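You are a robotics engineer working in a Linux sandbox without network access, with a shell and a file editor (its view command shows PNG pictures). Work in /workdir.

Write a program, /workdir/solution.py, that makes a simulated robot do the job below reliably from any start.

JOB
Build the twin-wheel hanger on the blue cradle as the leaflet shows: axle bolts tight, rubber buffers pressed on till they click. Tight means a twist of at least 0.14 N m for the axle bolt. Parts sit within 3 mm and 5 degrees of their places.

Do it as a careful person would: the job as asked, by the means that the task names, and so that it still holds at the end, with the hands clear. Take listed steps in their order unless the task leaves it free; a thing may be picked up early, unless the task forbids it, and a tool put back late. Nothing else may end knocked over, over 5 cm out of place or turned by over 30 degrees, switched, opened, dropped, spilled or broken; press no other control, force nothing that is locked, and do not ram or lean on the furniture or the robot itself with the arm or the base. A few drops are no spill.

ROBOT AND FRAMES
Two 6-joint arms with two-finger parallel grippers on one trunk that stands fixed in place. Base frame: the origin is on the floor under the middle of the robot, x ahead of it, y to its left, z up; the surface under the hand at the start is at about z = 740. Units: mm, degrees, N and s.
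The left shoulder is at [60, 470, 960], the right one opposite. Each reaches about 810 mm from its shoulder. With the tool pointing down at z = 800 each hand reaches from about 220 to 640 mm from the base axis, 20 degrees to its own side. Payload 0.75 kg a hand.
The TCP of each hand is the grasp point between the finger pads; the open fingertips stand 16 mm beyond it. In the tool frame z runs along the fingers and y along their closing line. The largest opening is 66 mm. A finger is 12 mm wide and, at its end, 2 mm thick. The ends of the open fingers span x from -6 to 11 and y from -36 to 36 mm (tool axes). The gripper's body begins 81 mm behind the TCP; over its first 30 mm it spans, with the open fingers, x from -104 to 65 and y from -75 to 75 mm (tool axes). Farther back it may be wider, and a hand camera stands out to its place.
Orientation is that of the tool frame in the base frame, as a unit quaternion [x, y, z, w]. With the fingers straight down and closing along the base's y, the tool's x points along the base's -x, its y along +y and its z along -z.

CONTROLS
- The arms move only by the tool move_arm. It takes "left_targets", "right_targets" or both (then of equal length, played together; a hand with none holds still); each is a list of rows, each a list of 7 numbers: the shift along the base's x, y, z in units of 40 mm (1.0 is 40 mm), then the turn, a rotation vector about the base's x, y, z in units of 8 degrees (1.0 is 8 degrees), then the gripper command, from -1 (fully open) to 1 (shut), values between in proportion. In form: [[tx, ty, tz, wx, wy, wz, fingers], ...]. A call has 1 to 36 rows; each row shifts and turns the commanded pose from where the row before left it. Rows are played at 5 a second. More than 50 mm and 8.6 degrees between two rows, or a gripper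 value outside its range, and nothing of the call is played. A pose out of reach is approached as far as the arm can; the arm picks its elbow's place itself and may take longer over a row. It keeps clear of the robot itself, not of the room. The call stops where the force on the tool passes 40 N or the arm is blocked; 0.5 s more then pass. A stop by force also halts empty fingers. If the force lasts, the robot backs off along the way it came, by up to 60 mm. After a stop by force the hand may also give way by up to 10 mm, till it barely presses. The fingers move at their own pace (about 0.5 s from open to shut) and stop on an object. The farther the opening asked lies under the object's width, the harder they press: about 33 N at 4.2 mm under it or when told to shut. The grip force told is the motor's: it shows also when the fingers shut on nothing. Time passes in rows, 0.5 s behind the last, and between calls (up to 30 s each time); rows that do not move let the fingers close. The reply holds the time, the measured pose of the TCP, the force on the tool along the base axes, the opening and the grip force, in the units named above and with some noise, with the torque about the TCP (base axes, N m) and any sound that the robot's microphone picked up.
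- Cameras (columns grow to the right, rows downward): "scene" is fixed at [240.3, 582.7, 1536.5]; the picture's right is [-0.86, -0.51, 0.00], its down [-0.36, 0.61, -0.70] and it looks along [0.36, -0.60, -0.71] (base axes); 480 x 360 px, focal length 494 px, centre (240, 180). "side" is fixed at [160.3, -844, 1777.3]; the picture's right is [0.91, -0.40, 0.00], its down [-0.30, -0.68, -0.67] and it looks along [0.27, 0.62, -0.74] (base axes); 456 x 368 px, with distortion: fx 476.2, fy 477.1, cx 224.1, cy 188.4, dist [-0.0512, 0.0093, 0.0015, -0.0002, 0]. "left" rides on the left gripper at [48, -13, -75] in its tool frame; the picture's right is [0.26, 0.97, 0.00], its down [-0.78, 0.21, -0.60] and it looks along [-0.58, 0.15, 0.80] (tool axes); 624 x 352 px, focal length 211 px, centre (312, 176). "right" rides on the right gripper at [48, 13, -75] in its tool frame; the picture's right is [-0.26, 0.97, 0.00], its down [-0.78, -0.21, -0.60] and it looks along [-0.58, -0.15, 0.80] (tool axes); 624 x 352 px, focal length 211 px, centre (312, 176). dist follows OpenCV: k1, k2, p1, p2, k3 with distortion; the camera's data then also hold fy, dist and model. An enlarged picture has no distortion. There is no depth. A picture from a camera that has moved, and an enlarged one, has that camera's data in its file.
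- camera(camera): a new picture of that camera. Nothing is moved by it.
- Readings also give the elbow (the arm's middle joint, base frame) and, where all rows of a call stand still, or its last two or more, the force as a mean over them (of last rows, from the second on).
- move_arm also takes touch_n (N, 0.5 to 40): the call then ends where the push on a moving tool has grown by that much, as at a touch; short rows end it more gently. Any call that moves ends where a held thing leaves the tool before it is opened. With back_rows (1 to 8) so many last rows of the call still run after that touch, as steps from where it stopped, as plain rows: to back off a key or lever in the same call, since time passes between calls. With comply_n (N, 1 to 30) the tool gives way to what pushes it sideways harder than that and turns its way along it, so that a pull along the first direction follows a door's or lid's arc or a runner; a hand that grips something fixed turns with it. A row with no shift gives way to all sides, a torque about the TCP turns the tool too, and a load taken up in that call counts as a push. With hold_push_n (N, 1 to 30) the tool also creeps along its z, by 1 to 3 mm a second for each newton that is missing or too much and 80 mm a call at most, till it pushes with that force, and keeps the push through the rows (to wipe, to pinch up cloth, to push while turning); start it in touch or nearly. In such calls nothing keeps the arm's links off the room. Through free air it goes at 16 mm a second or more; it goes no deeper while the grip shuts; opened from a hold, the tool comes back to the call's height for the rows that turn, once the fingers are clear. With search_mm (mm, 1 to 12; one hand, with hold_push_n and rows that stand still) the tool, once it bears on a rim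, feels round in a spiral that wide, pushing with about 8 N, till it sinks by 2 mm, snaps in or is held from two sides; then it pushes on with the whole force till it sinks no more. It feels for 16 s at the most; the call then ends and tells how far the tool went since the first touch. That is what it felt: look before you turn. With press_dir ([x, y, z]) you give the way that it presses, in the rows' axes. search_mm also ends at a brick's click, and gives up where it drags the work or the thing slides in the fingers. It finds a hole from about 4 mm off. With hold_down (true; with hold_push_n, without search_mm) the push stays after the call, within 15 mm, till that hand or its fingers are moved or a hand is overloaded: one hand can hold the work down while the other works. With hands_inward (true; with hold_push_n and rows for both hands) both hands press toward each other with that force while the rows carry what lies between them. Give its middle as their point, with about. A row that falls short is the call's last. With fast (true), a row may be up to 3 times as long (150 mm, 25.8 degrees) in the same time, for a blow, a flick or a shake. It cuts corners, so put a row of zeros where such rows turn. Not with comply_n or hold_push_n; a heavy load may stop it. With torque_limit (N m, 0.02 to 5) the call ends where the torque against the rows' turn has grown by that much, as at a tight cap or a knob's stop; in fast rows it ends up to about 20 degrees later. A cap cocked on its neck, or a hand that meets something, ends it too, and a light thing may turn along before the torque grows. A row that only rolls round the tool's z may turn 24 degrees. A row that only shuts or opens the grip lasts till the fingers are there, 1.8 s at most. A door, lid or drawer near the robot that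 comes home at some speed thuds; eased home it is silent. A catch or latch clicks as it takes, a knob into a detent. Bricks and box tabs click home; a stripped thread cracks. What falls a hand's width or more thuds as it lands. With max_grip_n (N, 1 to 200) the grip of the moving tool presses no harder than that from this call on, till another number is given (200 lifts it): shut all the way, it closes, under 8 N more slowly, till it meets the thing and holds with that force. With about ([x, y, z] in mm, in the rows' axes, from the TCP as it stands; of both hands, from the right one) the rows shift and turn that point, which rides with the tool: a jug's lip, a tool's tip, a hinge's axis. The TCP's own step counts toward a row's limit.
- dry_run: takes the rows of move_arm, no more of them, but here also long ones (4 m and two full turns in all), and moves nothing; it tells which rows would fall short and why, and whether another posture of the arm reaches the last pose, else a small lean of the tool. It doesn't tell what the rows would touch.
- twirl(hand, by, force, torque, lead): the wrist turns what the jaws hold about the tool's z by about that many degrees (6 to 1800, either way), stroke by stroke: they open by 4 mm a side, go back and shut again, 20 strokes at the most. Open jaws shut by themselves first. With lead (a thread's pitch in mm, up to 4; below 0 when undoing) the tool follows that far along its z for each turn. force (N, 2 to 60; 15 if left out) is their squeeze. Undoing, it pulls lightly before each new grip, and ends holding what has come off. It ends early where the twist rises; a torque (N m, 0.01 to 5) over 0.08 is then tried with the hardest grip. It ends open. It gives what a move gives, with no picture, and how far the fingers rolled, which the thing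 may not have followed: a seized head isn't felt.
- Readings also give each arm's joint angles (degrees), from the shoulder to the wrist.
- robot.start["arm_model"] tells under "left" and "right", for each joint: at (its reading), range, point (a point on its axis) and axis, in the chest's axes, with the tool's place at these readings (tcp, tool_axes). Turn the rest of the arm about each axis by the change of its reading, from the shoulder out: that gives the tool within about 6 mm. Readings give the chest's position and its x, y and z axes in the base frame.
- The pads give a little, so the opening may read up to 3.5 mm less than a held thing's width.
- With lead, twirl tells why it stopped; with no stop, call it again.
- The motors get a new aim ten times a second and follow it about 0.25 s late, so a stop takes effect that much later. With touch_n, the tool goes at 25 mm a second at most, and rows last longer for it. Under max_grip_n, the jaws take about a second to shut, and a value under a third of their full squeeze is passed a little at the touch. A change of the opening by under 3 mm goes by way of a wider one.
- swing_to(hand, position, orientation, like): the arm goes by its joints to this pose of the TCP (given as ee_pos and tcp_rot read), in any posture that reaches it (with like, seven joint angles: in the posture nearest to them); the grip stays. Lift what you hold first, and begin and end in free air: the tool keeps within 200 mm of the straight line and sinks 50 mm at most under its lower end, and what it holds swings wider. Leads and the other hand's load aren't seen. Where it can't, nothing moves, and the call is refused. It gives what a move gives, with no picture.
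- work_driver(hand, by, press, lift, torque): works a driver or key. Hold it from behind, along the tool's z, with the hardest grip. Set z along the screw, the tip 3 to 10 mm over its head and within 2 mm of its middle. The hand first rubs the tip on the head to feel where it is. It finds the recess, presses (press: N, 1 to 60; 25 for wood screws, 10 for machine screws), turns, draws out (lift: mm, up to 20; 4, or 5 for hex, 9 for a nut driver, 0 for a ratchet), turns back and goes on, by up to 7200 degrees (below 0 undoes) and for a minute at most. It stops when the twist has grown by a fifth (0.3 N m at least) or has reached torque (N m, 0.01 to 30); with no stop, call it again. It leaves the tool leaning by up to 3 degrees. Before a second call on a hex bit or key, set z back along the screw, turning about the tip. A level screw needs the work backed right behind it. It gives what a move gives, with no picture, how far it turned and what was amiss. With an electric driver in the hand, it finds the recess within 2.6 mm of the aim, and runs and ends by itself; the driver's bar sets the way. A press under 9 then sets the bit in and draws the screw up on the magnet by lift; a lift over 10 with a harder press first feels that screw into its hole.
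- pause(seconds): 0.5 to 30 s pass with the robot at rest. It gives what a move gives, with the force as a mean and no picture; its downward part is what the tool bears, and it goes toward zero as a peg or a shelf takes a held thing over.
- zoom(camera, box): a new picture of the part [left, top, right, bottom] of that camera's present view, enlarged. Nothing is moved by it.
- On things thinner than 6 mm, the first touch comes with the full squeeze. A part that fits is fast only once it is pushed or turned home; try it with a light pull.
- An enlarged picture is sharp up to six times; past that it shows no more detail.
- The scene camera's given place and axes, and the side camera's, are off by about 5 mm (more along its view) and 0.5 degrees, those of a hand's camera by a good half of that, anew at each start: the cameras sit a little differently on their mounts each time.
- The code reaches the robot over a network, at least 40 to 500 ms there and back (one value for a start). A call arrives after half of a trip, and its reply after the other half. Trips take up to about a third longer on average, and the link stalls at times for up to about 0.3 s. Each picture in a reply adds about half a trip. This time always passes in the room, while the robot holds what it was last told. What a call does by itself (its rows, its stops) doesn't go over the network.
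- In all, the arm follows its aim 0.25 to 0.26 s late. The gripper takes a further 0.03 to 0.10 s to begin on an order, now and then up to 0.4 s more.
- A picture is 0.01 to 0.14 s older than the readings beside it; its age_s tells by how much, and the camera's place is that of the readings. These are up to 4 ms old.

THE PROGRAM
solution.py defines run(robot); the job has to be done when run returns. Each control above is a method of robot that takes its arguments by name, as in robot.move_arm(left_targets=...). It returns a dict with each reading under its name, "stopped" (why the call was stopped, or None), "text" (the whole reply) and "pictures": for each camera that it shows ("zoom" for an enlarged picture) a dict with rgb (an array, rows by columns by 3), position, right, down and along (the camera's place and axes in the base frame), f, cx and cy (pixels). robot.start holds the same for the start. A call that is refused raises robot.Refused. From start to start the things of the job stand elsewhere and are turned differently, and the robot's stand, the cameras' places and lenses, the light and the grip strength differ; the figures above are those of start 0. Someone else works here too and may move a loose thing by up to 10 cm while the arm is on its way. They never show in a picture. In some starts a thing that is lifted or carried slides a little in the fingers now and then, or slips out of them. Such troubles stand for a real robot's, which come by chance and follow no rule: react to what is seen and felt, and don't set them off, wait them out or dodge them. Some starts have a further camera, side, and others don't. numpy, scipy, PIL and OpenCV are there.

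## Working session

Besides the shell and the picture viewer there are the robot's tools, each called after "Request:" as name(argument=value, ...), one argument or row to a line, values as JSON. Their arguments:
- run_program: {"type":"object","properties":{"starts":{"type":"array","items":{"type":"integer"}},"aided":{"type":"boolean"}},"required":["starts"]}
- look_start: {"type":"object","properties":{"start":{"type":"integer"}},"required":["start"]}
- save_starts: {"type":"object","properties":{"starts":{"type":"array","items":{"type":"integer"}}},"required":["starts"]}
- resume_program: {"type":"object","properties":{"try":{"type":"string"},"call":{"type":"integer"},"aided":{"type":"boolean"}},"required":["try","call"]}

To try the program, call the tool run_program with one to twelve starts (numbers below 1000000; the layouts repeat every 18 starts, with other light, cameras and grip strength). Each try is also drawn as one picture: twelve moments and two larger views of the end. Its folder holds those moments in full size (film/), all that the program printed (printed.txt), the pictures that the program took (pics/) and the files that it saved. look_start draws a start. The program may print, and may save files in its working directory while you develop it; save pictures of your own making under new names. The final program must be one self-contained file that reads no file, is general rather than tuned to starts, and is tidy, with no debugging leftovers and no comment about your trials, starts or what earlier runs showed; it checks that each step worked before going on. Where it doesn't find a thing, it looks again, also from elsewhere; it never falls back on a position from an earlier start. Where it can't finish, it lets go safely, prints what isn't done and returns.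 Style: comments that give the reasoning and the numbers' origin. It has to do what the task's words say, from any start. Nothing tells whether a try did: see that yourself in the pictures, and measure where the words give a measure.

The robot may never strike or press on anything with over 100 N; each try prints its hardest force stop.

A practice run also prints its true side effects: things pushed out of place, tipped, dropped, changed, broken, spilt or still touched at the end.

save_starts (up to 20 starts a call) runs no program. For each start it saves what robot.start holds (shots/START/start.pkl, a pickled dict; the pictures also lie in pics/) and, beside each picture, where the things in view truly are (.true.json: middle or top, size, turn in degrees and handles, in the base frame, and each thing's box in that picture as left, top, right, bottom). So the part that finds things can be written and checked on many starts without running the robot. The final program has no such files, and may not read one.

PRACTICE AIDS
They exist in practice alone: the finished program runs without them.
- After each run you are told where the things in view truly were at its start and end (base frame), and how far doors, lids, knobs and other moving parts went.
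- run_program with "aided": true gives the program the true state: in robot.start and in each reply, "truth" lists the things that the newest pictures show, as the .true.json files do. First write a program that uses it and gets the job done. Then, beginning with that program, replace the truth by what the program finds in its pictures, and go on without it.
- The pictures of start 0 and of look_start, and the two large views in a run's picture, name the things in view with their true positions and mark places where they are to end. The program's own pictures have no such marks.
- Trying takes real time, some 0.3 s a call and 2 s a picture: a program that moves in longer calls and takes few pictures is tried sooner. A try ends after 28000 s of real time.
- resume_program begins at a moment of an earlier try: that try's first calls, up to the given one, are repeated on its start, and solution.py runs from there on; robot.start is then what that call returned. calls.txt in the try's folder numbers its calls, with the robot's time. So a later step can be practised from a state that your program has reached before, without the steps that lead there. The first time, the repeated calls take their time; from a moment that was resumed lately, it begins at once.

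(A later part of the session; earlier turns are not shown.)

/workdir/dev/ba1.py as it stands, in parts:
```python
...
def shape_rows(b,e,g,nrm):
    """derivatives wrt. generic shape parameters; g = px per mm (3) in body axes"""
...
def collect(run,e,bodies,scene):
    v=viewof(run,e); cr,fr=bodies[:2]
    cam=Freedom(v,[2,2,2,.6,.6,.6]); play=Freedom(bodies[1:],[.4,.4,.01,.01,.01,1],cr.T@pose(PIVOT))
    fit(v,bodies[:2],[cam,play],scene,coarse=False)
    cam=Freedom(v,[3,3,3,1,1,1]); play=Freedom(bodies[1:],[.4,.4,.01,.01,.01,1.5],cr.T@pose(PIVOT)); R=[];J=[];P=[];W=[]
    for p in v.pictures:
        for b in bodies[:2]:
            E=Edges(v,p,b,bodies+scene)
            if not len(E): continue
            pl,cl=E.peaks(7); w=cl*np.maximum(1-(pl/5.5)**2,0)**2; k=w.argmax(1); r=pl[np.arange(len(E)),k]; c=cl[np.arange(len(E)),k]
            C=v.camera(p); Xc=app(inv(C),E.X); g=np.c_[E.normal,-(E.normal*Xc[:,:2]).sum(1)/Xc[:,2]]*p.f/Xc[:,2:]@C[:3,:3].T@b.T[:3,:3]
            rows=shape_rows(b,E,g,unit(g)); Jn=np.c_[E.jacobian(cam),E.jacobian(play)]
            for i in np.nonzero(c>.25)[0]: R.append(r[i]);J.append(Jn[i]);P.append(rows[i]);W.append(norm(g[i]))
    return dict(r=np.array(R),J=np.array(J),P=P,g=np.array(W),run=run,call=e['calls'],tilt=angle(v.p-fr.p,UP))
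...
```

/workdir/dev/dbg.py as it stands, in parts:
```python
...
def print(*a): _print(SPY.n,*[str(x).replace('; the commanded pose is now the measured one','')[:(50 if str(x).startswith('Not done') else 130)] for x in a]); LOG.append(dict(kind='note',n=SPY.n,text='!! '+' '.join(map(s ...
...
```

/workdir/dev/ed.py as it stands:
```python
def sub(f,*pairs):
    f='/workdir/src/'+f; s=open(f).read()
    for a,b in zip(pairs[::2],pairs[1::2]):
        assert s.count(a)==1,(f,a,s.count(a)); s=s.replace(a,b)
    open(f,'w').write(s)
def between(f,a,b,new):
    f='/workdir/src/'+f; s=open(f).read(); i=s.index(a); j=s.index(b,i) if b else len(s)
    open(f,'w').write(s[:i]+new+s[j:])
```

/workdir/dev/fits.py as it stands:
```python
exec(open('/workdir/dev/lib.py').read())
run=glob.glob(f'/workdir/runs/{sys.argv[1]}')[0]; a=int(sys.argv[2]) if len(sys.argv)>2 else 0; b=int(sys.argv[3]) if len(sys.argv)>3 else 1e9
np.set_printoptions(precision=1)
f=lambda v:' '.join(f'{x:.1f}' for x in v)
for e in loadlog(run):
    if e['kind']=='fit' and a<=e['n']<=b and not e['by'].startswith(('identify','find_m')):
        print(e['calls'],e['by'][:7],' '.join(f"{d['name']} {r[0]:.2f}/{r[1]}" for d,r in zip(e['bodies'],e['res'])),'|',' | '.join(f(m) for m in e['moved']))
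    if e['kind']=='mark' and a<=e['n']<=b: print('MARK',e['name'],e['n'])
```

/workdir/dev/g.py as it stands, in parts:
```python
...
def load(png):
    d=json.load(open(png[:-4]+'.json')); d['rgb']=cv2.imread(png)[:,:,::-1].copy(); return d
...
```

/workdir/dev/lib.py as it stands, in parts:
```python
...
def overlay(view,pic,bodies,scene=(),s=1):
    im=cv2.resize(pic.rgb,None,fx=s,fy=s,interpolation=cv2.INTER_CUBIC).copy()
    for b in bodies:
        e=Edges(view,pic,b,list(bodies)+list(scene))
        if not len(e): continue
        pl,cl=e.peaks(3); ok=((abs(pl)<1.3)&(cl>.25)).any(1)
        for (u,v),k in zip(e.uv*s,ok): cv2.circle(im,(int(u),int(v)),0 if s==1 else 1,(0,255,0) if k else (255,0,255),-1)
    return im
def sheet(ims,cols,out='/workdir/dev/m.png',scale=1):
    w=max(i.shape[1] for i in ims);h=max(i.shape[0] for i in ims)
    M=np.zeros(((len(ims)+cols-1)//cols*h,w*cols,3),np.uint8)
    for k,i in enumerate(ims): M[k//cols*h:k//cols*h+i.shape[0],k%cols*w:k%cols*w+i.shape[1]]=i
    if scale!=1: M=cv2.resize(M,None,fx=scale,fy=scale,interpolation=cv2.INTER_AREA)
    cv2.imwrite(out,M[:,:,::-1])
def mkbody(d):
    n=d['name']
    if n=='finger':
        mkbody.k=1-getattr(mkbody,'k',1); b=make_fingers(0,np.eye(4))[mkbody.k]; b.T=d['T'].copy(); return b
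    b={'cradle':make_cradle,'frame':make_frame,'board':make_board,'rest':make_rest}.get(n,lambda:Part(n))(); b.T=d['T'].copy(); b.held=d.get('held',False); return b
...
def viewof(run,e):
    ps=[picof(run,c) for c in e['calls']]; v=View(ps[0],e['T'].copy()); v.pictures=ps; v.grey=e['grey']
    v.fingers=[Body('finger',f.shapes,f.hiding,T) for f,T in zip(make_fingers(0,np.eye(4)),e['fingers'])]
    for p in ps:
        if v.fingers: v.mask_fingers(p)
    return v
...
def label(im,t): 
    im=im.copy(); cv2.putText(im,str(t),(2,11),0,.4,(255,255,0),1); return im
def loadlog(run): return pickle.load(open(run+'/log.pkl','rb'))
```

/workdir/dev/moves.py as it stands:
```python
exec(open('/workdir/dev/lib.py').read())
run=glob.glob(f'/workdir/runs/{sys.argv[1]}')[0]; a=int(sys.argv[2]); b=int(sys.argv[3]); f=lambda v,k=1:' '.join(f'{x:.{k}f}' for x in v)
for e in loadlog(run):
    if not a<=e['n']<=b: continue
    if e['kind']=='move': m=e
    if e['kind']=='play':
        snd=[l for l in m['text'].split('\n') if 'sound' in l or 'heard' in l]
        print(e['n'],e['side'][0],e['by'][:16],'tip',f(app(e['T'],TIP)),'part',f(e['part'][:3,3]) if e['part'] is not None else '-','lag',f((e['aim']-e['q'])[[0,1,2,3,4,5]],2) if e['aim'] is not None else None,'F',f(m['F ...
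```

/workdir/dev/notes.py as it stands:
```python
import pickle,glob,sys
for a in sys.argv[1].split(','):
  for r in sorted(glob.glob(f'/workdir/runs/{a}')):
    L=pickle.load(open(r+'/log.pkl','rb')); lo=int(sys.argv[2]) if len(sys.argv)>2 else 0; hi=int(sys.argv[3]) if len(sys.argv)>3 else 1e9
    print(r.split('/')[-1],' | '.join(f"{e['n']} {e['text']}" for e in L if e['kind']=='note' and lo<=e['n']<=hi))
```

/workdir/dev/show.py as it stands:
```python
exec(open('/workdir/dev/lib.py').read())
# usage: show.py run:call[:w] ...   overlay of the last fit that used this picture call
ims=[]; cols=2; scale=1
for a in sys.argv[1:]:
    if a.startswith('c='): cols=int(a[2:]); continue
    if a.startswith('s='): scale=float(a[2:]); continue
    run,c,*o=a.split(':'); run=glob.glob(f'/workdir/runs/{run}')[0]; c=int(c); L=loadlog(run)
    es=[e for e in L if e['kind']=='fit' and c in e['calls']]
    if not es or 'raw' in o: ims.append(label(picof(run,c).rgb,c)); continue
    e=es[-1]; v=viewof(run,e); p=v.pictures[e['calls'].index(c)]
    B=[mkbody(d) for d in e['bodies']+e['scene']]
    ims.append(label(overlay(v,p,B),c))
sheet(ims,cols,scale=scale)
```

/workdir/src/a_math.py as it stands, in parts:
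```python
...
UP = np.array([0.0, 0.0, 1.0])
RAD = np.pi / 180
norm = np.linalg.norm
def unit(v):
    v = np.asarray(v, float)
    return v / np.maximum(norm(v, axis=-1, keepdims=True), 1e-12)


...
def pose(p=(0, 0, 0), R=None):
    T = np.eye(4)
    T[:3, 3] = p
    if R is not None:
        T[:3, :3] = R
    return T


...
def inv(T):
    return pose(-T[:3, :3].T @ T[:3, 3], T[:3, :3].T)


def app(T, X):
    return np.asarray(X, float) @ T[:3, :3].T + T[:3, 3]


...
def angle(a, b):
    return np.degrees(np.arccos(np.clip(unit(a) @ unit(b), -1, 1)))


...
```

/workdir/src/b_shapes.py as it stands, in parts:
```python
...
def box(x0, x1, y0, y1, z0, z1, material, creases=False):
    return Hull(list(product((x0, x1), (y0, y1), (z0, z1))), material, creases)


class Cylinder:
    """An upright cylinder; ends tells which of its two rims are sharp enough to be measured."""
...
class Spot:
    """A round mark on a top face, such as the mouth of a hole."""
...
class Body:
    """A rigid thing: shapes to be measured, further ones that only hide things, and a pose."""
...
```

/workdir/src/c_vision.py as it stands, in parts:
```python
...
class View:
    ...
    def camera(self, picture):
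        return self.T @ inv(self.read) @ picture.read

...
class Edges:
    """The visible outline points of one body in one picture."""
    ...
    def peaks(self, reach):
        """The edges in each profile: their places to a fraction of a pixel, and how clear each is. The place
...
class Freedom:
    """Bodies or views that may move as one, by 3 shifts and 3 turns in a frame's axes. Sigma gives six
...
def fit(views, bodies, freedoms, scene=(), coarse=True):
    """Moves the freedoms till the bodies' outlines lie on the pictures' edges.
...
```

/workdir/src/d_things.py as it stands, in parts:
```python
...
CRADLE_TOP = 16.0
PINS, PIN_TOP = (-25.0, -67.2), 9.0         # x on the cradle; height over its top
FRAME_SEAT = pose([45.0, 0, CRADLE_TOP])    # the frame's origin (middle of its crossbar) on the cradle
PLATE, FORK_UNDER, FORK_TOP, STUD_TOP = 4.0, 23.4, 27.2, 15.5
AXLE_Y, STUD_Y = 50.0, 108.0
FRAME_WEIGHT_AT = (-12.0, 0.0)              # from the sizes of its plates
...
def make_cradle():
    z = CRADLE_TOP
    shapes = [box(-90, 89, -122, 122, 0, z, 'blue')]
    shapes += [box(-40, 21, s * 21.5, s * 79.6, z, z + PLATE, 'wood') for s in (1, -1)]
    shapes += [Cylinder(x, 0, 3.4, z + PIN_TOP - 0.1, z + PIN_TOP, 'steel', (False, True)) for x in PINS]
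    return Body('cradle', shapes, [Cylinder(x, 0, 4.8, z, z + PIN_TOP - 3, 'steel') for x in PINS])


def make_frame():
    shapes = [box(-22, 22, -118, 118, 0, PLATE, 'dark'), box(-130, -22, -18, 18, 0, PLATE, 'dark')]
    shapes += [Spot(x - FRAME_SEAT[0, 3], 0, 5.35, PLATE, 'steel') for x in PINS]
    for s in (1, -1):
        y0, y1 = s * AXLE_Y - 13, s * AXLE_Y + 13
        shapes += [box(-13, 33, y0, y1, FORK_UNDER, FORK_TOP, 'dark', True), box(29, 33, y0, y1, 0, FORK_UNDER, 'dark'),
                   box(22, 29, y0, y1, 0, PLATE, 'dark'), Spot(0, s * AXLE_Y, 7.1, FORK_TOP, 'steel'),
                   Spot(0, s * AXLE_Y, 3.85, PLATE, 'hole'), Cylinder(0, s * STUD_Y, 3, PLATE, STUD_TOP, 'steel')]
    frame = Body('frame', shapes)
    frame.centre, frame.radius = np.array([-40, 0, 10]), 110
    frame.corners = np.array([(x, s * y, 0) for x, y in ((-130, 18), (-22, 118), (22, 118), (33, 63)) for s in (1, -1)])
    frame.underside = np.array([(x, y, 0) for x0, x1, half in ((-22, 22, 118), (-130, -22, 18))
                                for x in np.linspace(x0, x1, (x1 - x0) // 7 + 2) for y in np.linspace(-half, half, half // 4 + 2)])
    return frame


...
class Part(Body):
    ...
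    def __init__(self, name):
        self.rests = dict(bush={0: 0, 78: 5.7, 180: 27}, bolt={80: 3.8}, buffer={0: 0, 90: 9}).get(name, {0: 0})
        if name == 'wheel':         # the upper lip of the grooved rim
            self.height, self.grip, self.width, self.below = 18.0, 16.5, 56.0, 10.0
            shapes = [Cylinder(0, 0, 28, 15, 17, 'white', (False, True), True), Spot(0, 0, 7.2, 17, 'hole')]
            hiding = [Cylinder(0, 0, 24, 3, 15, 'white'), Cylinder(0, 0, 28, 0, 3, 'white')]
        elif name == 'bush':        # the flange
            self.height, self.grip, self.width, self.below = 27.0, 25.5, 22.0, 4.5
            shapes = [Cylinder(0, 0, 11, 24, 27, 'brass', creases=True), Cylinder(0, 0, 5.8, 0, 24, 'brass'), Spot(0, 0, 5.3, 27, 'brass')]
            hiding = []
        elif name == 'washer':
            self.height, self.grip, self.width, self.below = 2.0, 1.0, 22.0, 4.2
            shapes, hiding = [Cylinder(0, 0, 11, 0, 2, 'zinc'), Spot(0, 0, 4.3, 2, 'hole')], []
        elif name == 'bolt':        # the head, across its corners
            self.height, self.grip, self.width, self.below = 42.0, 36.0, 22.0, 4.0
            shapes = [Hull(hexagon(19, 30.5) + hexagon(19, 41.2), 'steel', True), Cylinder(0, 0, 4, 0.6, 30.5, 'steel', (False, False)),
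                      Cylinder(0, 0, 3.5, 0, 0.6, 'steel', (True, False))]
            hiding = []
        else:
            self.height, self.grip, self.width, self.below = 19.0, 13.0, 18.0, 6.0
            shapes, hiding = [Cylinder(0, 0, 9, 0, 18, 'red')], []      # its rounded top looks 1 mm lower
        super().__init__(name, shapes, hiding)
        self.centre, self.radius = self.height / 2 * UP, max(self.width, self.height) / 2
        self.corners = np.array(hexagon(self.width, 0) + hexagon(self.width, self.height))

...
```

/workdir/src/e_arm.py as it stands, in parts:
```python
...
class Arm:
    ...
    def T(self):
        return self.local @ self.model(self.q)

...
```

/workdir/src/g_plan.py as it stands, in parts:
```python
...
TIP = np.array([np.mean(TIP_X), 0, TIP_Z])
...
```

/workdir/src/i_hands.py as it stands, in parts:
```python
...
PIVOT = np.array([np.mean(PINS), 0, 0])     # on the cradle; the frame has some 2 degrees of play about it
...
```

View /workdir/dev/m.png

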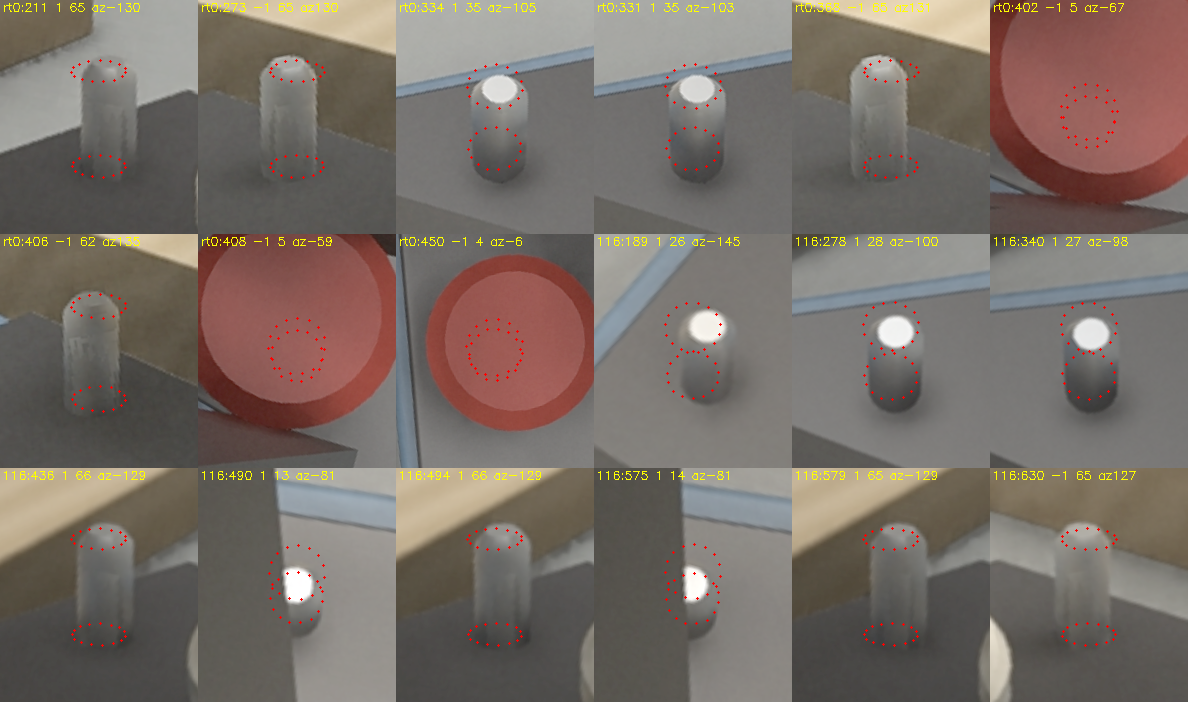

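```bash
cd /workdir; python3 - <<'E'
exec(open('dev/ed.py').read())
sub('d_things.py','PINS, PIN_TOP = (-25.0, -67.2), 9.0 ','PINS, PIN_TOP = (-25.0, -67.0), 9.5 ','4.0, 23.4, 27.2, 15.5','4.0, 23.5, 27.3, 17.0','50.0, 108.0','50.0, 106.0',
'box(-90, 89, -122, 122, 0, z','box(-89.6, 89.6, -121.7, 121.7, 0, z','s * 21.5, s * 79.6','s * 21.2, s * 79.2',
'Cylinder(x, 0, 3.4, z + PIN_TOP','Cylinder(x, 0, 2.8, z + PIN_TOP','0, 5.35, PLATE','0, 5.7, PLATE',
'box(-13, 33, y0, y1, FORK_UNDER, FORK_TOP, \'dark\', True), box(29, 33,','box(-12.8, 32.5, y0, y1, FORK_UNDER, FORK_TOP, \'dark\', True), box(29, 32.5,',
'AXLE_Y, 7.1, FORK_TOP','AXLE_Y, 7.4, FORK_TOP','3.85, PLATE','4.5, PLATE',"Cylinder(0, s * STUD_Y, 3, PLATE, STUD_TOP, 'steel')]","Cylinder(0, s * STUD_Y, 3, PLATE, STUD_TOP - 1, 'steel')]",
"Cylinder(0, 0, 5.8, 0, 24, 'brass'), Spot(0, 0, 5.3, 27, 'brass')]","Cylinder(0, 0, 7, 2, 24, 'brass', (False, False)),\n                      Cylinder(0, 0, 5.6, 0, 2, 'brass', (True, False)), Spot(0, 0, 5.3, 27, 'brass')]")
E
sed -i 's/play=Freedom(bodies\[1:\],\[.4,.4,.01,.01,.01,1\]/play=Freedom(bodies[1:],[.6,.6,.01,.01,.01,1]/' dev/ba1.py
python3 dev/ba1.py | tail -1; python3 dev/ba2.py forkhole.y forkhole.x bar.z1 bar.round base.round foot.round forktop.round pad.round tail.round wall.round
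```

```text
/workdir/runs/021_start120 103
before 0.8304301809477591 after 0.8685563867611217

bar: round +0.00(0.01)  x0 +0.14(0.03)  x1 +0.20(0.03)  y1 -0.01(0.06)  z0 +0.25(0.05)  z1 -0.00(0.01)  
base: round +0.00(0.01)  x0 -0.01(0.10)  x1 +0.35(0.07)  y1 +0.16(0.07)  z0 +0.58(0.21)  z1 -0.21(0.06)  
foot: round -0.00(0.01)  x1 -0.49(0.79)  y0 +0.04(0.20)  y1 +0.12(0.15)  z0 +0.15(0.28)  
forkhole: r +0.17(0.02)  x -0.00(0.01)  y -0.00(0.01)  z1 +0.28(0.04)  
forktop: round +0.01(0.01)  x0 +0.01(0.03)  x1 +0.22(0.03)  y0 +0.14(0.02)  y1 +0.13(0.03)  z0 +0.53(0.03)  z1 +0.05(0.03)  
holeA: r +0.23(0.08)  x +0.13(0.13)  z1 +0.08(0.25)  
holeB: r +0.19(0.10)  x +0.05(0.17)  z1 -0.01(0.25)  
pad: round +0.00(0.01)  x0 +0.11(0.07)  x1 +0.04(0.05)  y0 -0.14(0.03)  y1 -0.01(0.05)  z0 +1.16(0.09)  z1 +0.23(0.06)  
pinA: r -0.08(0.22)  x -0.02(0.19)  z1 +0.35(0.30)  
pinB: r -0.14(0.23)  x -0.22(0.20)  z1 +0.41(0.32)  
stud: r +0.00(0.02)  x +0.15(0.04)  y +0.16(0.06)  z0 +0.15(0.06)  z1 -0.28(0.06)  
tail: round +0.00(0.01)  x0 +0.33(0.13)  y1 -0.06(0.04)  z0 +0.19(0.13)  z1 +0.04(0.10)  
thread: r +0.15(0.14)  x +0.07(0.13)  y +0.01(0.44)  z1 -0.25(0.42)  
wall: round +0.00(0.01)  x1 +0.12(0.05)  y0 +0.41(0.06)  y1 -0.09(0.06)  z0 +0.77(0.10)  
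bias: bias +0.00(1.00)  
```

```bash
cd /workdir; python3 - <<'E'
exec(open('dev/ed.py').read())
sub('d_things.py','(-25.0, -67.0), 9.5 ','(-25.0, -67.0), 10.0 ','4.0, 23.5, 27.3, 17.0','4.0, 24.0, 27.5, 17.0',
'box(-89.6, 89.6, -121.7, 121.7, 0, z','box(-89.7, 89.7, -121.8, 121.8, 0.5, z','s * 21.2, s * 79.2, z, z + PLATE','s * 21.1, s * 79.2, z + 0.5, z + PLATE + 0.3',
'0, 5.7, PLATE','0, 5.9, PLATE','box(-12.8, 32.5,','box(-12.8, 32.7,','box(29, 32.5,','box(29, 32.7,','AXLE_Y, 7.4, FORK_TOP','AXLE_Y, 7.55, FORK_TOP')
E
cat > dev/ba3.py <<'E'
# shape of seated parts: z and radius of each rim, with the part's axis free
exec(open('/workdir/dev/ba1.py').read().split("if __name__")[0])
acc={}
for run in sorted(glob.glob('/workdir/runs/01[7-9]*')+glob.glob('/workdir/runs/020*')+glob.glob('/workdir/runs/021_start1[12][680]')):
    for e in loadlog(run):
        if e['kind']=='fit' and e['by']=='sight' and len(e['bodies'])==2 and e['res'][0][1]>80 and e['res'][1][1]>150 and e['res'][1][0]>.55:
            try: v=viewof(run,e)
            except KeyError: continue
            B=[mkbody(d) for d in e['bodies']]; S=[mkbody(d) for d in e['scene']]
            fit(v,B,[Freedom(v,[2,2,2,.6,.6,.6]),Freedom(B[1:],[.6,.6,.01,.01,.01,1],B[0].T@pose(PIVOT))],S,coarse=False)
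            for b in S:
                if isinstance(b,Part) and not b.held and b.name!='bolt':
                    l=app(inv(B[1].T),b.p)
                    if abs(l[0])>4 or abs(abs(l[1])-(106 if b.name=='buffer' else 50))>4 or abs(l[2]-dict(washer=31).get(b.name,4))>4: continue
                    b.T=pose([*b.p[:2],756+dict(washer=31).get(b.name,4)])
                    fit(v,[b],[Freedom(b,[1,1,0,0,0,0])],B+S)
                    p=v.pictures[-1]; E=Edges(v,p,b,B+S)
                    if len(E)<25: continue
                    pl,cl=E.peaks(8); w=cl*np.maximum(1-(pl/7)**2,0)**2; k=w.argmax(1); r=pl[np.arange(len(E)),k]; c=cl[np.arange(len(E)),k]>.25
                    C=v.camera(p); Xc=app(inv(C),E.X); g=np.c_[E.normal,-(E.normal*Xc[:,:2]).sum(1)/Xc[:,2]]*p.f/Xc[:,2:]@C[:3,:3].T
                    rows=shape_rows(b,E,g,unit(g))
                    if c.sum()>15: acc.setdefault(b.name,[]).append(dict(r=r[c],J=g[c,:2]*.4,P=[x for x,k in zip(rows,c) if k],tilt=angle(v.p-b.p,UP)))
for nm,D in acc.items():
    names=sorted({k for d in D for r in d['P'] for k in r if k[-1] not in 'xy'})
    for d in D: d['A']=np.array([[r.get(n,0) for n in names] for r in d['P']]); d['w']=np.ones(len(d['r']))
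    for it in range(8):
        H=np.eye(len(names)); b=np.zeros(len(names))
        for d in D:
            w=d['w']/1.5**2; J,A,r=d['J'],d['A'],d['r']; Hn=np.linalg.inv(J.T@(J*w[:,None])+np.eye(2)); C=J.T@(A*w[:,None]); bn=J.T@(w*r)
            H+=A.T@(A*w[:,None])-C.T@Hn@C; b+=A.T@(w*r)-C.T@Hn@bn; d['s']=(Hn,C,bn)
        th=np.linalg.solve(H,b)
        for d in D:
            Hn,C,bn=d['s']; d['e']=d['r']-d['J']@(Hn@(bn-C@th))-d['A']@th; d['w']=np.maximum(1-(d['e']/max(7-it,2))**2,0)**2
    print(nm,len(D),sorted(int(d['tilt']) for d in D)[::4],'in',round(np.mean([np.mean(abs(d['r'])<.8) for d in D]),2),round(np.mean([np.mean(abs(d['e'])<.8) for d in D]),2),' '.join(f'{n} {t:+.2f}({s:.2f})' for n,t,s in zip(names,th,np.sqrt(np.diag(np.linalg.inv(H))))))
E
python3 dev/ba3.py
```

```text
wheel 112 [3, 4, 4, 5, 5, 5, 6, 7, 7, 7, 8, 8, 10, 14, 27, 31, 32, 34, 36, 57, 57, 58, 59, 62, 62, 63, 63, 67] in 0.88 0.94 wheel0.r +0.07(0.01) wheel0.z1 +0.08(0.03)
bush 26 [4, 5, 8, 17, 34, 62, 63] in 0.74 0.78 bush0.r +0.11(0.01) bush0.z0 +0.16(0.07) bush0.z1 -0.02(0.07) bush3.r +0.03(0.01) bush3.z1 +0.01(0.09)
washer 16 [6, 16, 41, 63] in 0.84 0.93 washer0.r +0.03(0.02) washer0.z0 -0.50(0.09) washer0.z1 +0.12(0.10) washer1.r +0.01(0.02) washer1.z1 +0.09(0.09)
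buffer 1 [3] in 1.0 1.0 buffer0.r -0.04(0.08) buffer0.z1 +0.00(0.98)
```

```bash
cd /workdir; cat > dev/t11.py <<'E'
exec(open('/workdir/dev/lib.py').read())
np.set_printoptions(precision=1)
for run in sorted(glob.glob('/workdir/runs/01[78]*')+glob.glob('/workdir/runs/021_start1[12][680]')):
    L=[e for e in loadlog(run) if e['kind']=='fit']; done=set()
    for i,(a,b) in enumerate(zip(L,L[1:])):
        if a['by']==b['by']=='measure_hold' and a['calls'][0]<b['calls'][0]<a['calls'][0]+3 and a['calls'][0] not in done and a['bodies'][0]['name']!='washer':
            done.add(a['calls'][0]); V=[viewof(run,a),viewof(run,b)]; S=[mkbody(d) for d in a['scene']]; part=mkbody(a['bodies'][0])
            cr=next(s for s in S if s.name=='cradle'); fr=next(s for s in S if s.name=='frame'); built=[fr]+[s for s in S if isinstance(s,Part) and norm(s.p-fr.p)<115 and s.p[2]>757]
            fing=[s for s in S if s.name=='finger']; part.T=a['before'][0]; tool=pose(np.mean([f.p for f in fing],0),fing[0].T[:3,:3]); tf=Body('',[],T=tool); sh=[]
            for v in V:
                cam=Freedom([v,part,tf,*fing] if v is V[1] else v,[2,2,2,.6,.6,.6]); r=fit(v,[cr,fr],[cam,Freedom(built,[.3,.3,0,0,0,1],cr.T@pose(PIVOT))],S+[part]); v.doubt=cam.doubt+np.diag([.3]*3+[.1]*3)**2; sh.append(r[fr][0])
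            T0=part.T; W0=V[0].T; s=f"{run[-3:]} {a['calls'][1]} {part.name} old {a['res'][0][0]:.2f} fr {sh[0]:.2f} {sh[1]:.2f}"
            for free in (0,1):
                part.T=T0; V[0].T=W0; F=[Freedom(part,[1.5,.6,1.5,1.5,3,1.5],tf.T@pose(TIP-[0,0,4]))]+[Freedom(V[0],V[0].doubt)]*free
                r=fit(V,[part],F,S)[part]; D=inv(fr.T)@part.T; p=D[:3,3]; p[1]-=np.sign(p[1])*(50 if abs(p[1])<80 else 106)
                s+=f" | {r[0]:.2f} {p} {D[:2,2]/RAD}"
            print(s,F[1].moved)
E
python3 dev/t11.py
```

```text
rt0 211 bush old 0.84 fr 0.84 0.94 | 0.87 [-0.9 -1.4 36.9] [ 0.5 -2.1] | 0.93 [-0.9 -2.  36.4] [ 0.4 -0.9] [ 0.  -0.1 -0.1 -0.1  0.1 -0.1]
rt0 273 bush old 0.73 fr 0.88 0.91 | 0.85 [-0.2 -0.4 35.5] [0.1 2.2] | 0.87 [ 0.  -0.2 35.2] [-0.3  2.1] [-0.1  0.  -0.   0.   0.  -0. ]
rt0 406 buffer old 0.82 fr 0.88 0.93 | 0.86 [-0.3 -2.9 29.4] [1.  0.7] | 1.00 [-0.3 -2.6 28.5] [0.3 0.2] [-0.   0.1 -0.2  0.1  0.1  0. ]
rt0 490 bolt old 0.68 fr 0.81 0.87 | 0.71 [ 0.5 -0.2 44.4] [1.4 1.8] | 0.74 [ 0.9  0.2 44.1] [1.  1.6] [ 0.3  0.1 -0.2  0.   0.   0. ]
116 276 bush old 0.60 fr 0.84 0.89 | 0.75 [ 2.  -0.4 36. ] [-1.4  0.7] | 0.77 [ 1.9 -0.4 36. ] [-1.3  0.8] [-0.2  0.   0.1  0.   0.   0. ]
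116 338 bush old 0.46 fr 0.83 0.93 | 0.43 [ 1.6  0.3 35.8] [-2.3 -0.8] | 0.44 [ 1.8  0.3 37.1] [-3.3 -1.6] [ 0.   0.   0.2 -0.  -0.   0. ]
116 436 bush old 0.73 fr 0.81 0.94 | 0.86 [-0.  -0.2 35.9] [-0.3  0.8] | 0.87 [-0.1  0.3 35.8] [-0.1 -0.2] [-0.1  0.   0.   0.   0.   0. ]
116 494 bush old 0.77 fr 0.80 0.93 | 0.83 [-1.3 -0.7 37.2] [1.4 2.5] | 0.84 [-1.5 -0.2 36.8] [1.5 1.2] [-0.1  0.  -0.1 -0.   0.   0. ]
116 579 bush old 0.72 fr 0.80 0.92 | 0.90 [-0.7  0.7 36. ] [ 2.7 -0. ] | 0.91 [-0.9  0.8 35.2] [ 3.1 -0.4] [-0.1 -0.1 -0.2 -0.1  0.1  0. ]
116 630 bush old 0.54 fr 0.85 0.94 | 0.77 [ 2.   0.6 38.9] [-0.2  0.7] | 0.85 [ 2.2  0.4 39.7] [-0.3  0.9] [-0.  -0.   0.3 -0.1 -0.1 -0. ]
116 792 bolt old 0.55 fr 0.80 0.77 | 0.68 [ 0.4  1.2 44.5] [-1.3 -2.3] | 0.72 [-0.7  0.6 43.9] [ 0.1 -1.9] [-0.   0.1 -0.3 -0.1  0.1  0. ]
118 247 bush old 0.70 fr 0.84 0.97 | 0.90 [ 0.  -0.  35.8] [0.2 0.1] | 0.91 [ 0.  -0.1 35.8] [0.2 0.2] [-0.1 -0.1  0.1  0.  -0.  -0. ]
118 304 bush old 0.75 fr 0.84 0.91 | 0.85 [-0.8 -0.8 35.9] [0.  2.5] | 0.86 [-0.9 -0.8 35.9] [0.2 2.5] [-0.1  0.   0.1  0.   0.  -0. ]
118 364 bush old 0.66 fr 0.84 0.91 | 0.73 [ 3.2  3.6 37.2] [-3.2 -5.9] | 0.82 [ 3.3  3.3 38. ] [-3.4 -5.8] [-0.1  0.   0.3 -0.1 -0.1 -0. ]
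120 227 bush old 0.64 fr 0.85 0.92 | 0.78 [ 0.7  2.  35.9] [-2.6 -0.2] | 0.85 [ 0.   1.7 34.9] [-1.7  0.3] [-0.2 -0.1 -0.2 -0.1  0.1  0. ]
120 280 bush old 0.61 fr 0.86 0.93 | 0.81 [-3.  -0.7 37.5] [2.5 4.9] | 0.87 [-1.7 -0.8 37. ] [-0.3  5.4] [-0.1  0.1 -0.1  0.1  0.1 -0. ]
```

```bash
cd /workdir; python3 dev/notes.py '021_start118,021_start120' 200 460 | cut -c1-700; python3 dev/fits.py 021_start120 275 320; python3 dev/fits.py 021_start118 360 410 | head -12
```

```text
021_start118 202 wheel off [ 0.7 -0.2  0.3] | 202 bush r (-20, 'top') 7.5 stage | 226 bush l (-30, 'top') 2.2  | 280 bush off [-0.3  0.5  1.4] | 280 bush r (-40, 'top') 5.0  | 351 !! put in the right bush: the bush does not go in | 396 !! put in the right bush: the bush is not where it was expected | 459 !! put in the right bush: no bush is to be found
021_start120 208 bush l (-15, 'top') 0.6  | 258 bush off [0.5 0.4 0.9] | 258 bush r (-40, 'top') 6.2  | 317 !! put in the right bush: the bush is not where it was expected | 388 !! put in the right bush: no bush is to be found | 453 !! put in the right bush: no bush is to be found
[275, 276] sight cradle 0.92/209 frame 0.76/279 | 4.0 0.2 2.3 -0.3 -0.3 -0.5 | -0.1 -0.1 -0.0 0.0 -0.0 0.1
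[275, 276] measure bush 0.77/132 | -2.4 -0.5 2.8 -1.2 0.1 -0.9
[279, 280] sight cradle 0.98/246 frame 0.73/535 | -2.2 1.5 -0.8 0.2 0.0 -0.2 | 0.5 -0.8 0.0 -0.0 -0.0 -0.1
[281, 282] sight cradle 0.95/173 frame 0.83/236 | 1.7 0.8 -0.5 -0.1 0.0 -0.3 | -0.3 0.0 0.0 0.0 -0.0 -0.0
[279, 280] measure bush 0.61/250 | 0.6 0.2 -1.1 -2.0 -4.4 -1.8
[281, 282] measure bush 0.61/250 | 0.6 0.2 -1.1 -2.0 -4.4 -1.8
[279, 280] measure bush 0.51/253 | -0.1 0.0 -0.3 -0.1 -1.2 -0.1
[281, 282] measure bush 0.51/253 | -0.1 0.0 -0.3 -0.1 -1.2 -0.1
[316, 317] sight cradle 0.95/148 frame 0.87/244 | 1.6 0.3 1.5 0.2 -0.2 -0.2 | -0.0 -0.0 0.0 0.0 0.0 0.7
[316, 317] locate bush 0.58/153 | 0.2 -0.4 1.1 0.2 -0.1 0.0 | 0.1 -0.1 -0.6 0.0 0.0 0.0
[316, 317] locate bush 0.58/153 | 0.2 -0.4 1.1 0.2 -0.1 0.0 | 0.1 -0.1 -0.6 0.0 0.0 0.0
[359, 360] sight cradle 0.96/189 frame 0.84/243 | -0.5 -0.3 -0.4 0.2 -0.2 -0.1 | 0.1 -0.2 -0.0 -0.0 0.0 0.3
[359, 360] measure bush 0.79/126 | 1.3 0.1 -2.5 0.0 3.7 -0.0
[363, 364] sight cradle 1.00/205 frame 0.67/526 | -2.6 0.6 -0.1 0.2 -0.6 -0.1 | 0.3 -0.3 0.0 -0.0 -0.0 0.1
[365, 366] sight cradle 0.91/214 frame 0.81/263 | -0.5 1.9 -0.1 0.0 -0.2 -0.0 | -0.1 0.1 0.0 0.0 0.0 -0.1
[363, 364] measure bush 0.66/216 | 0.1 0.0 -0.2 -0.2 5.5 -0.2
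[365, 366] measure bush 0.66/216 | 0.1 0.0 -0.2 -0.2 5.5 -0.2
[363, 364] measure bush 0.65/216 | 0.1 0.0 -0.2 -0.2 5.7 -0.1
[365, 366] measure bush 0.65/216 | 0.1 0.0 -0.2 -0.2 5.7 -0.1
[395, 396] sight cradle 0.99/183 frame 0.87/231 | 0.4 0.3 1.2 0.2 -0.1 0.0 | -0.0 -0.1 -0.0 -0.0 0.0 -0.2
[395, 396] locate bush 0.49/153 | 0.0 0.2 0.7 0.0 0.0 0.0 | 0.1 -0.1 -0.6 0.1 0.0 0.0
[395, 396] locate bush 0.48/153 | 0.0 0.2 0.7 0.0 0.0 0.0 | 0.1 -0.1 -0.6 0.1 0.0 0.0
[404] orient cradle 0.95/154 | -1.1 -0.1 -0.2 -0.1 0.3 0.1
```

```bash
cd /workdir; cat > dev/reloc.py <<'E'
# repeat logged locate fits with the present model; shows the named ones
exec(open('/workdir/dev/lib.py').read())
np.set_printoptions(precision=1); ims=[]
for a in sys.argv[1:]:
    run,c=a.split(':'); run=glob.glob(f'/workdir/runs/{run}')[0]; L=[e for e in loadlog(run) if e['kind']=='fit' and int(c) in e['calls']]
    s,e=L[0],L[1]; v=viewof(run,s); S=[mkbody(d) for d in e['scene']]; b=mkbody(e['bodies'][0]); b.T=e['before'][0]
    B=[x for x in S if x.name in [d['name'] for d in s['bodies']]]; cam=Freedom(v,[2,2,2,.6,.6,.6])
    fit(v,B,[cam]+[Freedom(B[1:],[.3,.3,0,0,0,1],B[0].T@pose(PIVOT)) for _ in B[1:]],S+[b])
    F=[Freedom(b,[2.5,2.5,.5,.5,.5,0],pose(b.middle)),Freedom(v,cam.doubt+np.diag([.3]*3+[.1]*3)**2)]; r=fit(v,[b],F,S)[b]
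    print(a,b.name,r,F[0].moved,F[1].moved); ims.append(label(overlay(v,v.pictures[-1],[b]+S),a))
sheet(ims,2)
E
python3 dev/reloc.py 021_start120:317 021_start118:396
```

```text
021_start120:317 bush (0.7631578947368421, 152) [ 1.   0.1  0.8  0.1 -0.1  0. ] [ 0.  -0.1 -0.4  0.   0.   0. ]
021_start118:396 bush (0.7254901960784313, 153) [0.5 0.5 1.4 0.1 0.  0. ] [ 0.1 -0.1 -0.7  0.   0.   0. ]
```

View /workdir/dev/m.png

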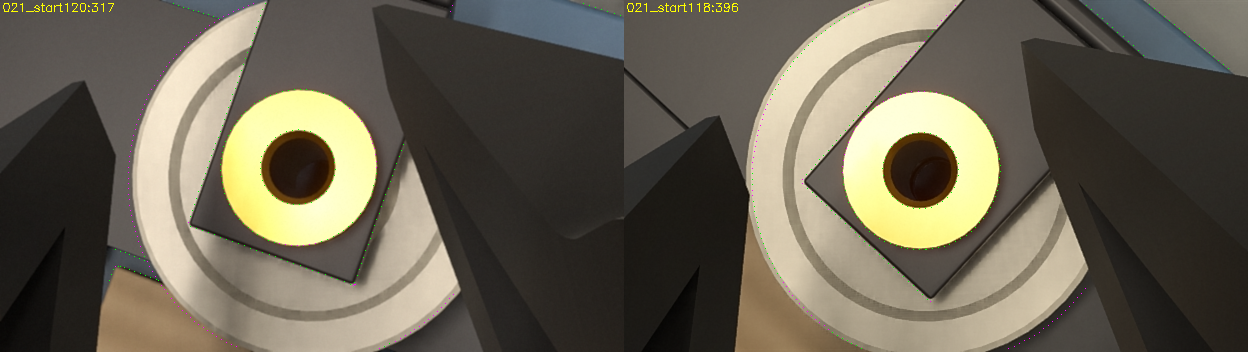

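```bash
cd /workdir; python3 dev/notes.py '025_start114' 0 260 | tr '|' '\n' | cut -c1-130 | head -24; python3 dev/fits.py 025_start114 20 60;  python3 dev/moves.py 025_start114 33 50 | cut -c1-150; python3 dev/notes.py '021_start114' | cut -c1-900
```

```text
025_start114 39 frame [-108.   255.2   -7.3] [  -0.1   -0.9 -176. ] [ 74.  261.4  -7.4] 
 43 lift l 20 
 57 !! put the frame on its pins: the fingers do not get down beside the tail of the frame 
 62 frame [-108.7  256.1   -6.4] [  -0.    -1.3 -175.7] [ 73.3 262.7  -6.5] 
 62 shift -18 -80 0 
 62 wheel l (-10, (-1, 180)) 0.3 
 78 frame [-98.9 336.1  -7.1] [   1.7   -1.1 -176. ] [ 83.4 342.3  -5.4] 
 81 lift l 20 
 96 !! put the frame on its pins: the fingers do not get down beside the tail of the frame 
 101 frame [-99.1 335.1  -8.1] [   1.    -1.4 -175.9] [ 83.  341.4  -7.1] 
 101 shift 0 -12 0 
 101 wheel l (-10, (-1, 180)) 0.2 
 117 frame [-101.7  346.1   -7.7] [   2.9   -1.1 -175.4] [ 80.7 353.2  -4.7] 
 120 lift l 20 
 133 !! put the frame on its pins: the fingers do not get down beside the tail of the frame 
 138 frame [-101.9  344.7   -8.9] [   1.8   -1.5 -175.3] [ 80.3 351.9  -7.1] 
 138 shift -6 -18 0 
 138 wheel l (-10, (-1, 180)) 0.2 
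 157 frame [-99.4 362.2  -7.9] [   3.5   -1.1 -174.9] [ 83.1 370.   -4.3] 
 160 lift l 20 
 175 !! put the frame on its pins: the fingers do not get down beside the tail of the frame 
 180 frame [-99.5 360.5  -9.2] [   2.4   -1.6 -174.5] [ 82.7 369.   -6.7] 
 180 shift -12 -6 0 
 180 wheel l (-15, (-1, 180)) 0.3 
[26, 27] orient cradle 0.96/279 | -13.1 -8.2 1.1 -1.1 -0.3 -2.1
MARK find the cradle 39
[42, 43] sight cradle 1.00/24 | 0.5 -0.8 0.8 0.0 0.2 0.1
[42, 43] locate frame 0.81/799 | -0.7 1.1 0.9 -0.2 -0.0 0.3 | 1.9 -1.5 -1.4 0.2 -0.1 -0.1
[42, 43] measure rest 0.31/83 | -1.3 2.6 0.0 -0.0 0.0 0.7
40 r follow<travel tip 317.0 -467.6 987.0 part - lag -0.56 -0.58 -0.45 0.07 0.10 -0.57 F 1 0 -0 Mz -0.03 w 66.0 
41 l follow<travel tip 496.4 252.3 793.9 part - lag -0.31 -0.45 -1.00 -0.32 0.44 -0.07 F -2 2 1 Mz -0.03 w 66.0 
44 l follow<descend tip 498.7 247.4 764.3 part - lag -0.13 -0.45 -0.24 -0.07 0.09 0.41 F 1 -1 1 Mz 0.01 w 46.1 
45 l nudge<settle tip 496.7 250.0 758.7 part - lag -0.16 -0.43 -0.62 0.13 0.31 0.41 F -2 1 1 Mz 0.0 w 46.1 
46 l nudge<settle tip 496.5 250.0 758.3 part - lag -0.16 -0.54 -0.53 -0.13 -0.06 0.30 F -3 1 0 Mz 0.06 w 46.1 
47 l nudge<settle tip 497.7 248.9 755.9 part - lag -0.16 -0.86 -0.31 -0.02 0.04 0.33 F 1 -1 0 Mz 0.03 w 46.1 
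48 l nudge<lower tip 498.4 250.0 754.7 part - lag -0.13 -0.80 -0.27 -0.08 0.06 0.32 F -2 0 0 Mz 0.02 w 46.1 
49 l nudge<lower tip 498.1 250.1 752.9 part - lag -0.17 -0.59 -0.64 -0.17 0.43 0.26 F 2 0 0 Mz 0.02 w 46.1 
50 l nudge<lower tip 498.1 249.7 752.6 part - lag -0.22 -0.44 -0.65 -0.33 0.35 0.23 F -0 1 1 Mz 0.03 w 46.1 
021_start114 39 frame l (-30, (1, 180)) 15.0  | 99 !! put the frame on its pins: the frame does not go onto its pins | 101 !! put the frame on its pins: the left arm did not get where it was sent | 103 !! put the frame on its pins: the left arm did not get where it was sent | 105 !! put the frame on its pins: the left arm did not get where it was sent | 135 !! put the frame on its pins: the left arm did not get where it was sent | 139 frame l (-40, (1, 180)) 5.2  | 151 !! put the frame on its pins: the left arm did not get where it was sent | 153 !! put the frame on its pins: the left arm did not get where it was sent | 155 !! the left arm did not get where it was sent | 156 !! the left arm did not get where it was sent | 157 !! the left arm was stopped in row 5 (left hand): the arm was blocked; the commanded pose is now the measured one | 161 !! Not done: put the frame on its pins; slid
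```

```bash
cd /workdir; python3 dev/moves.py 021_start114 96 106 | cut -c1-150; python3 - <<'E'
import pickle,numpy as np
np.set_printoptions(precision=0,suppress=True)
for e in pickle.load(open('runs/021_start114/log.pkl','rb')):
    if e['kind']=='play' and e['n'] in(99,101,103,135,151): print(e['n'],e['q'],e['aim'])
E
python3 dev/show.py 025_start114:43 025_start114:43:raw 025_start114:81 025_start114:120 c=2
```

```text
96 l nudge<lower tip 573.2 52.5 780.4 part 577.7 0.8 763.4 lag 0.22 -2.90 -1.15 0.55 0.32 -0.41 F 2 -2 -6 Mz 0.0 w 25.9 
97 l nudge<lower tip 573.4 53.5 780.6 part 578.1 1.9 763.6 lag 0.17 -2.96 -1.00 0.55 0.34 -0.31 F 2 -4 -6 Mz 0.03 w 25.9 
98 l nudge<lower tip 572.7 55.1 780.3 part 577.5 3.5 763.1 lag 0.14 -2.92 -1.06 -0.08 0.33 -0.16 F 4 -4 -5 Mz -0.04 w 25.9 
99 l nudge<lower tip 572.2 55.6 780.2 part 577.0 4.1 763.0 lag 0.07 -2.93 -0.83 -0.36 -0.24 -0.27 F 3 -2 -3 Mz -0.06 w 25.9 
101 l follow<rise tip 566.6 62.2 781.4 part 571.3 11.2 762.4 lag -0.13 -6.73 -2.02 -0.10 0.22 0.51 F 9 -7 -11 Mz 0.02 w 25.9 
103 l follow<rise tip 563.4 63.8 791.9 part 567.7 13.2 772.0 lag -0.10 -6.29 -1.29 0.25 -0.27 0.20 F 6 -6 -10 Mz 0.01 w 25.9 
105 l follow<rise tip 563.0 63.6 810.8 part 566.9 13.2 790.2 lag -0.06 -5.93 -1.08 0.13 -0.24 0.14 F 5 -5 -9 Mz -0.02 w 25.9 
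99 [-43.  59.  48.  19.  52. 116.] [-43.  56.  47.  19.  52. 116.]
101 [-43.  59.  48.  18.  56. 117.] [-43.  52.  46.  18.  56. 118.]
103 [-43.  59.  46.  17.  59. 119.] [-43.  52.  44.  18.  59. 119.]
135 [-44.  56.  46.  21.  51. 120.] [-43.  53.  46.  21.  51. 120.]
151 [-47.  59.  53.  37.  48. 110.] [-47.  54.  53.  38.  48. 110.]
```

View /workdir/dev/m.png

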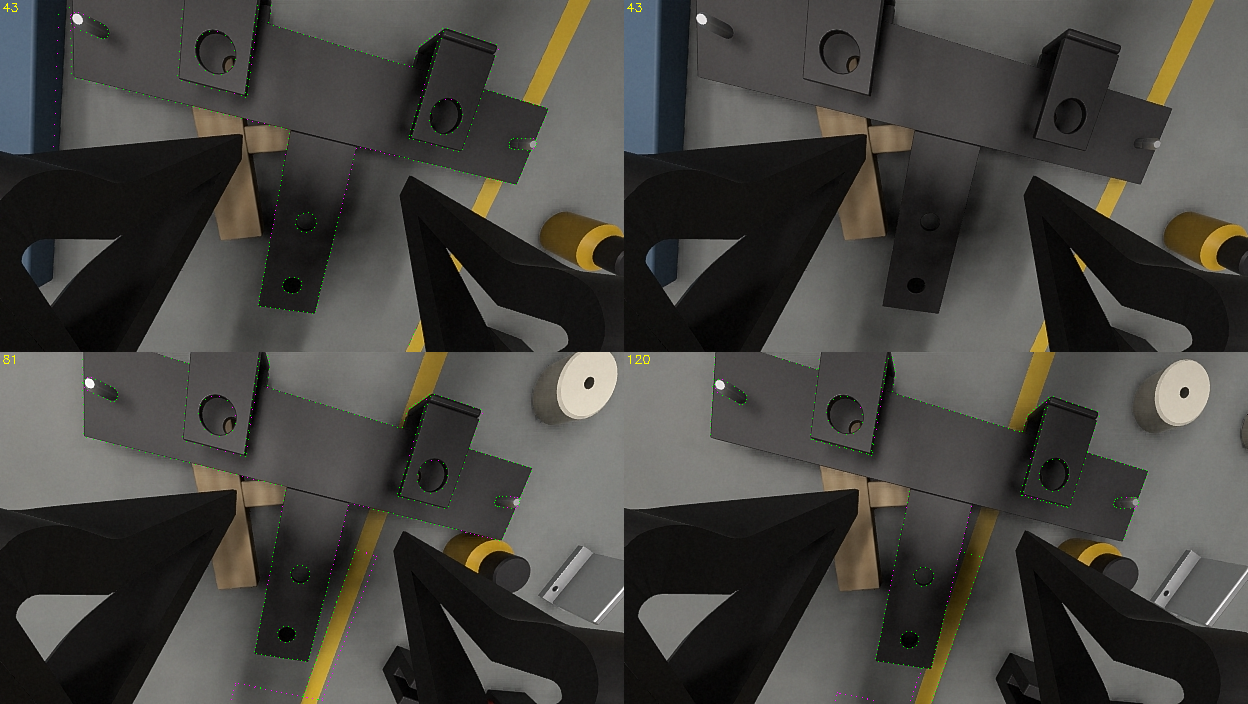

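```bash
cd /workdir; cat dev/t10.py; ls shots; python3 - <<'E'
import json,glob
for s in (0,6):
    N={}
    for f in glob.glob(f'shots/{s}/pics/*.true.json'):
        d=json.load(open(f))
        for t in (d if isinstance(d,list) else d.get('things',d)): N.setdefault(t['name'],t)
    print(s,list(N))
E
ls runs/025_start114 runs/025_start114/film
```

```text
from t5 import *
note=lambda *a:None
def d(c): return f"{c[1].side[0]}{c[2][0]}{str(c[2][1])[0]}:{c[0]:.0f}" if c[1] else '--'
for n in map(int,sys.argv[1:]):
    t0=time.time(); arms,cr,fr,bo,P=setup(n); out=[]
    for p in P:
        if p.name!='bolt': continue
        X=app(p.T,np.array(hexagon(19,30.5)+hexagon(19,41.2)+hexagon(7,0)))
        for k in range(30):
            if cr.gap(X)>0.3: break
            l=app(inv(cr.T),p.middle); cr.T[:2,3]-=.5*(np.array([np.sign(l[0]),0]) if abs(l[0])-90>abs(l[1])-122 else np.array([0,np.sign(l[1])]))
    J=Job(FakeRobot(n)); J.arms,J.cradle,J.frame,J.board,J.loose=arms,cr,fr,bo,P
    fr.T=cr.T@FRAME_SEAT; J.built=[fr]
    for name,up in (('wheel',0),('bush',3.5),('washer',0),('bolt',17.5),('buffer',0)):
        for side in (1,-1):
            c=[p for p in J.loose if p.name==name]
            if not c: out.append('?'); continue
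            p=min(c,key=lambda p:norm(p.p-J.seat(name,side)[:3,3])); o=''
            for k in range(4):
                b=J.plan(p,raised(J.seat(name,side),up),J.stages(p)); o+=d(b)
                if b[3] is None: break
                o+='>'; p.T=raised(b[3],-2)
            p.T=J.seat(name,side); J.accept(p)
            if name=='bolt':
                try: c=J.plan_strokes(p); o+=f'[{c[1].side[0]}{c[2]}:{c[0]:.0f}]'
                except Trouble: o+='[XX]'
            out.append(o)
        out.append('|')
    print(n,' '.join(out),round(time.time()-t0),flush=True)
0
1
10
11
12
13
14
15
16
17
2
3
4
5
6
7
8
9
0 ['hanger frame', 'nylon wheel', 'brass bush', 'axle washer', 'axle bolt', 'rubber buffer', 'coil spring', 'nylon guide', 'axle board', 'latch plate']
6 ['hanger frame', 'nylon wheel', 'brass bush', 'axle washer', 'axle bolt', 'rubber buffer', 'axle board', 'coil spring', 'nylon guide', 'frame rest']
runs/025_start114:
calls.txt
film
film.png
log.pkl
pics
printed.txt
solution.py

runs/025_start114/film:
00_0s.png
01_47s.png
02_85s.png
03_145s.png
04_234s.png
05_329s.png
06_504s.png
07_656s.png
08_824s.png
09_1014s.png
10_1184s.png
11_1417s.png
```

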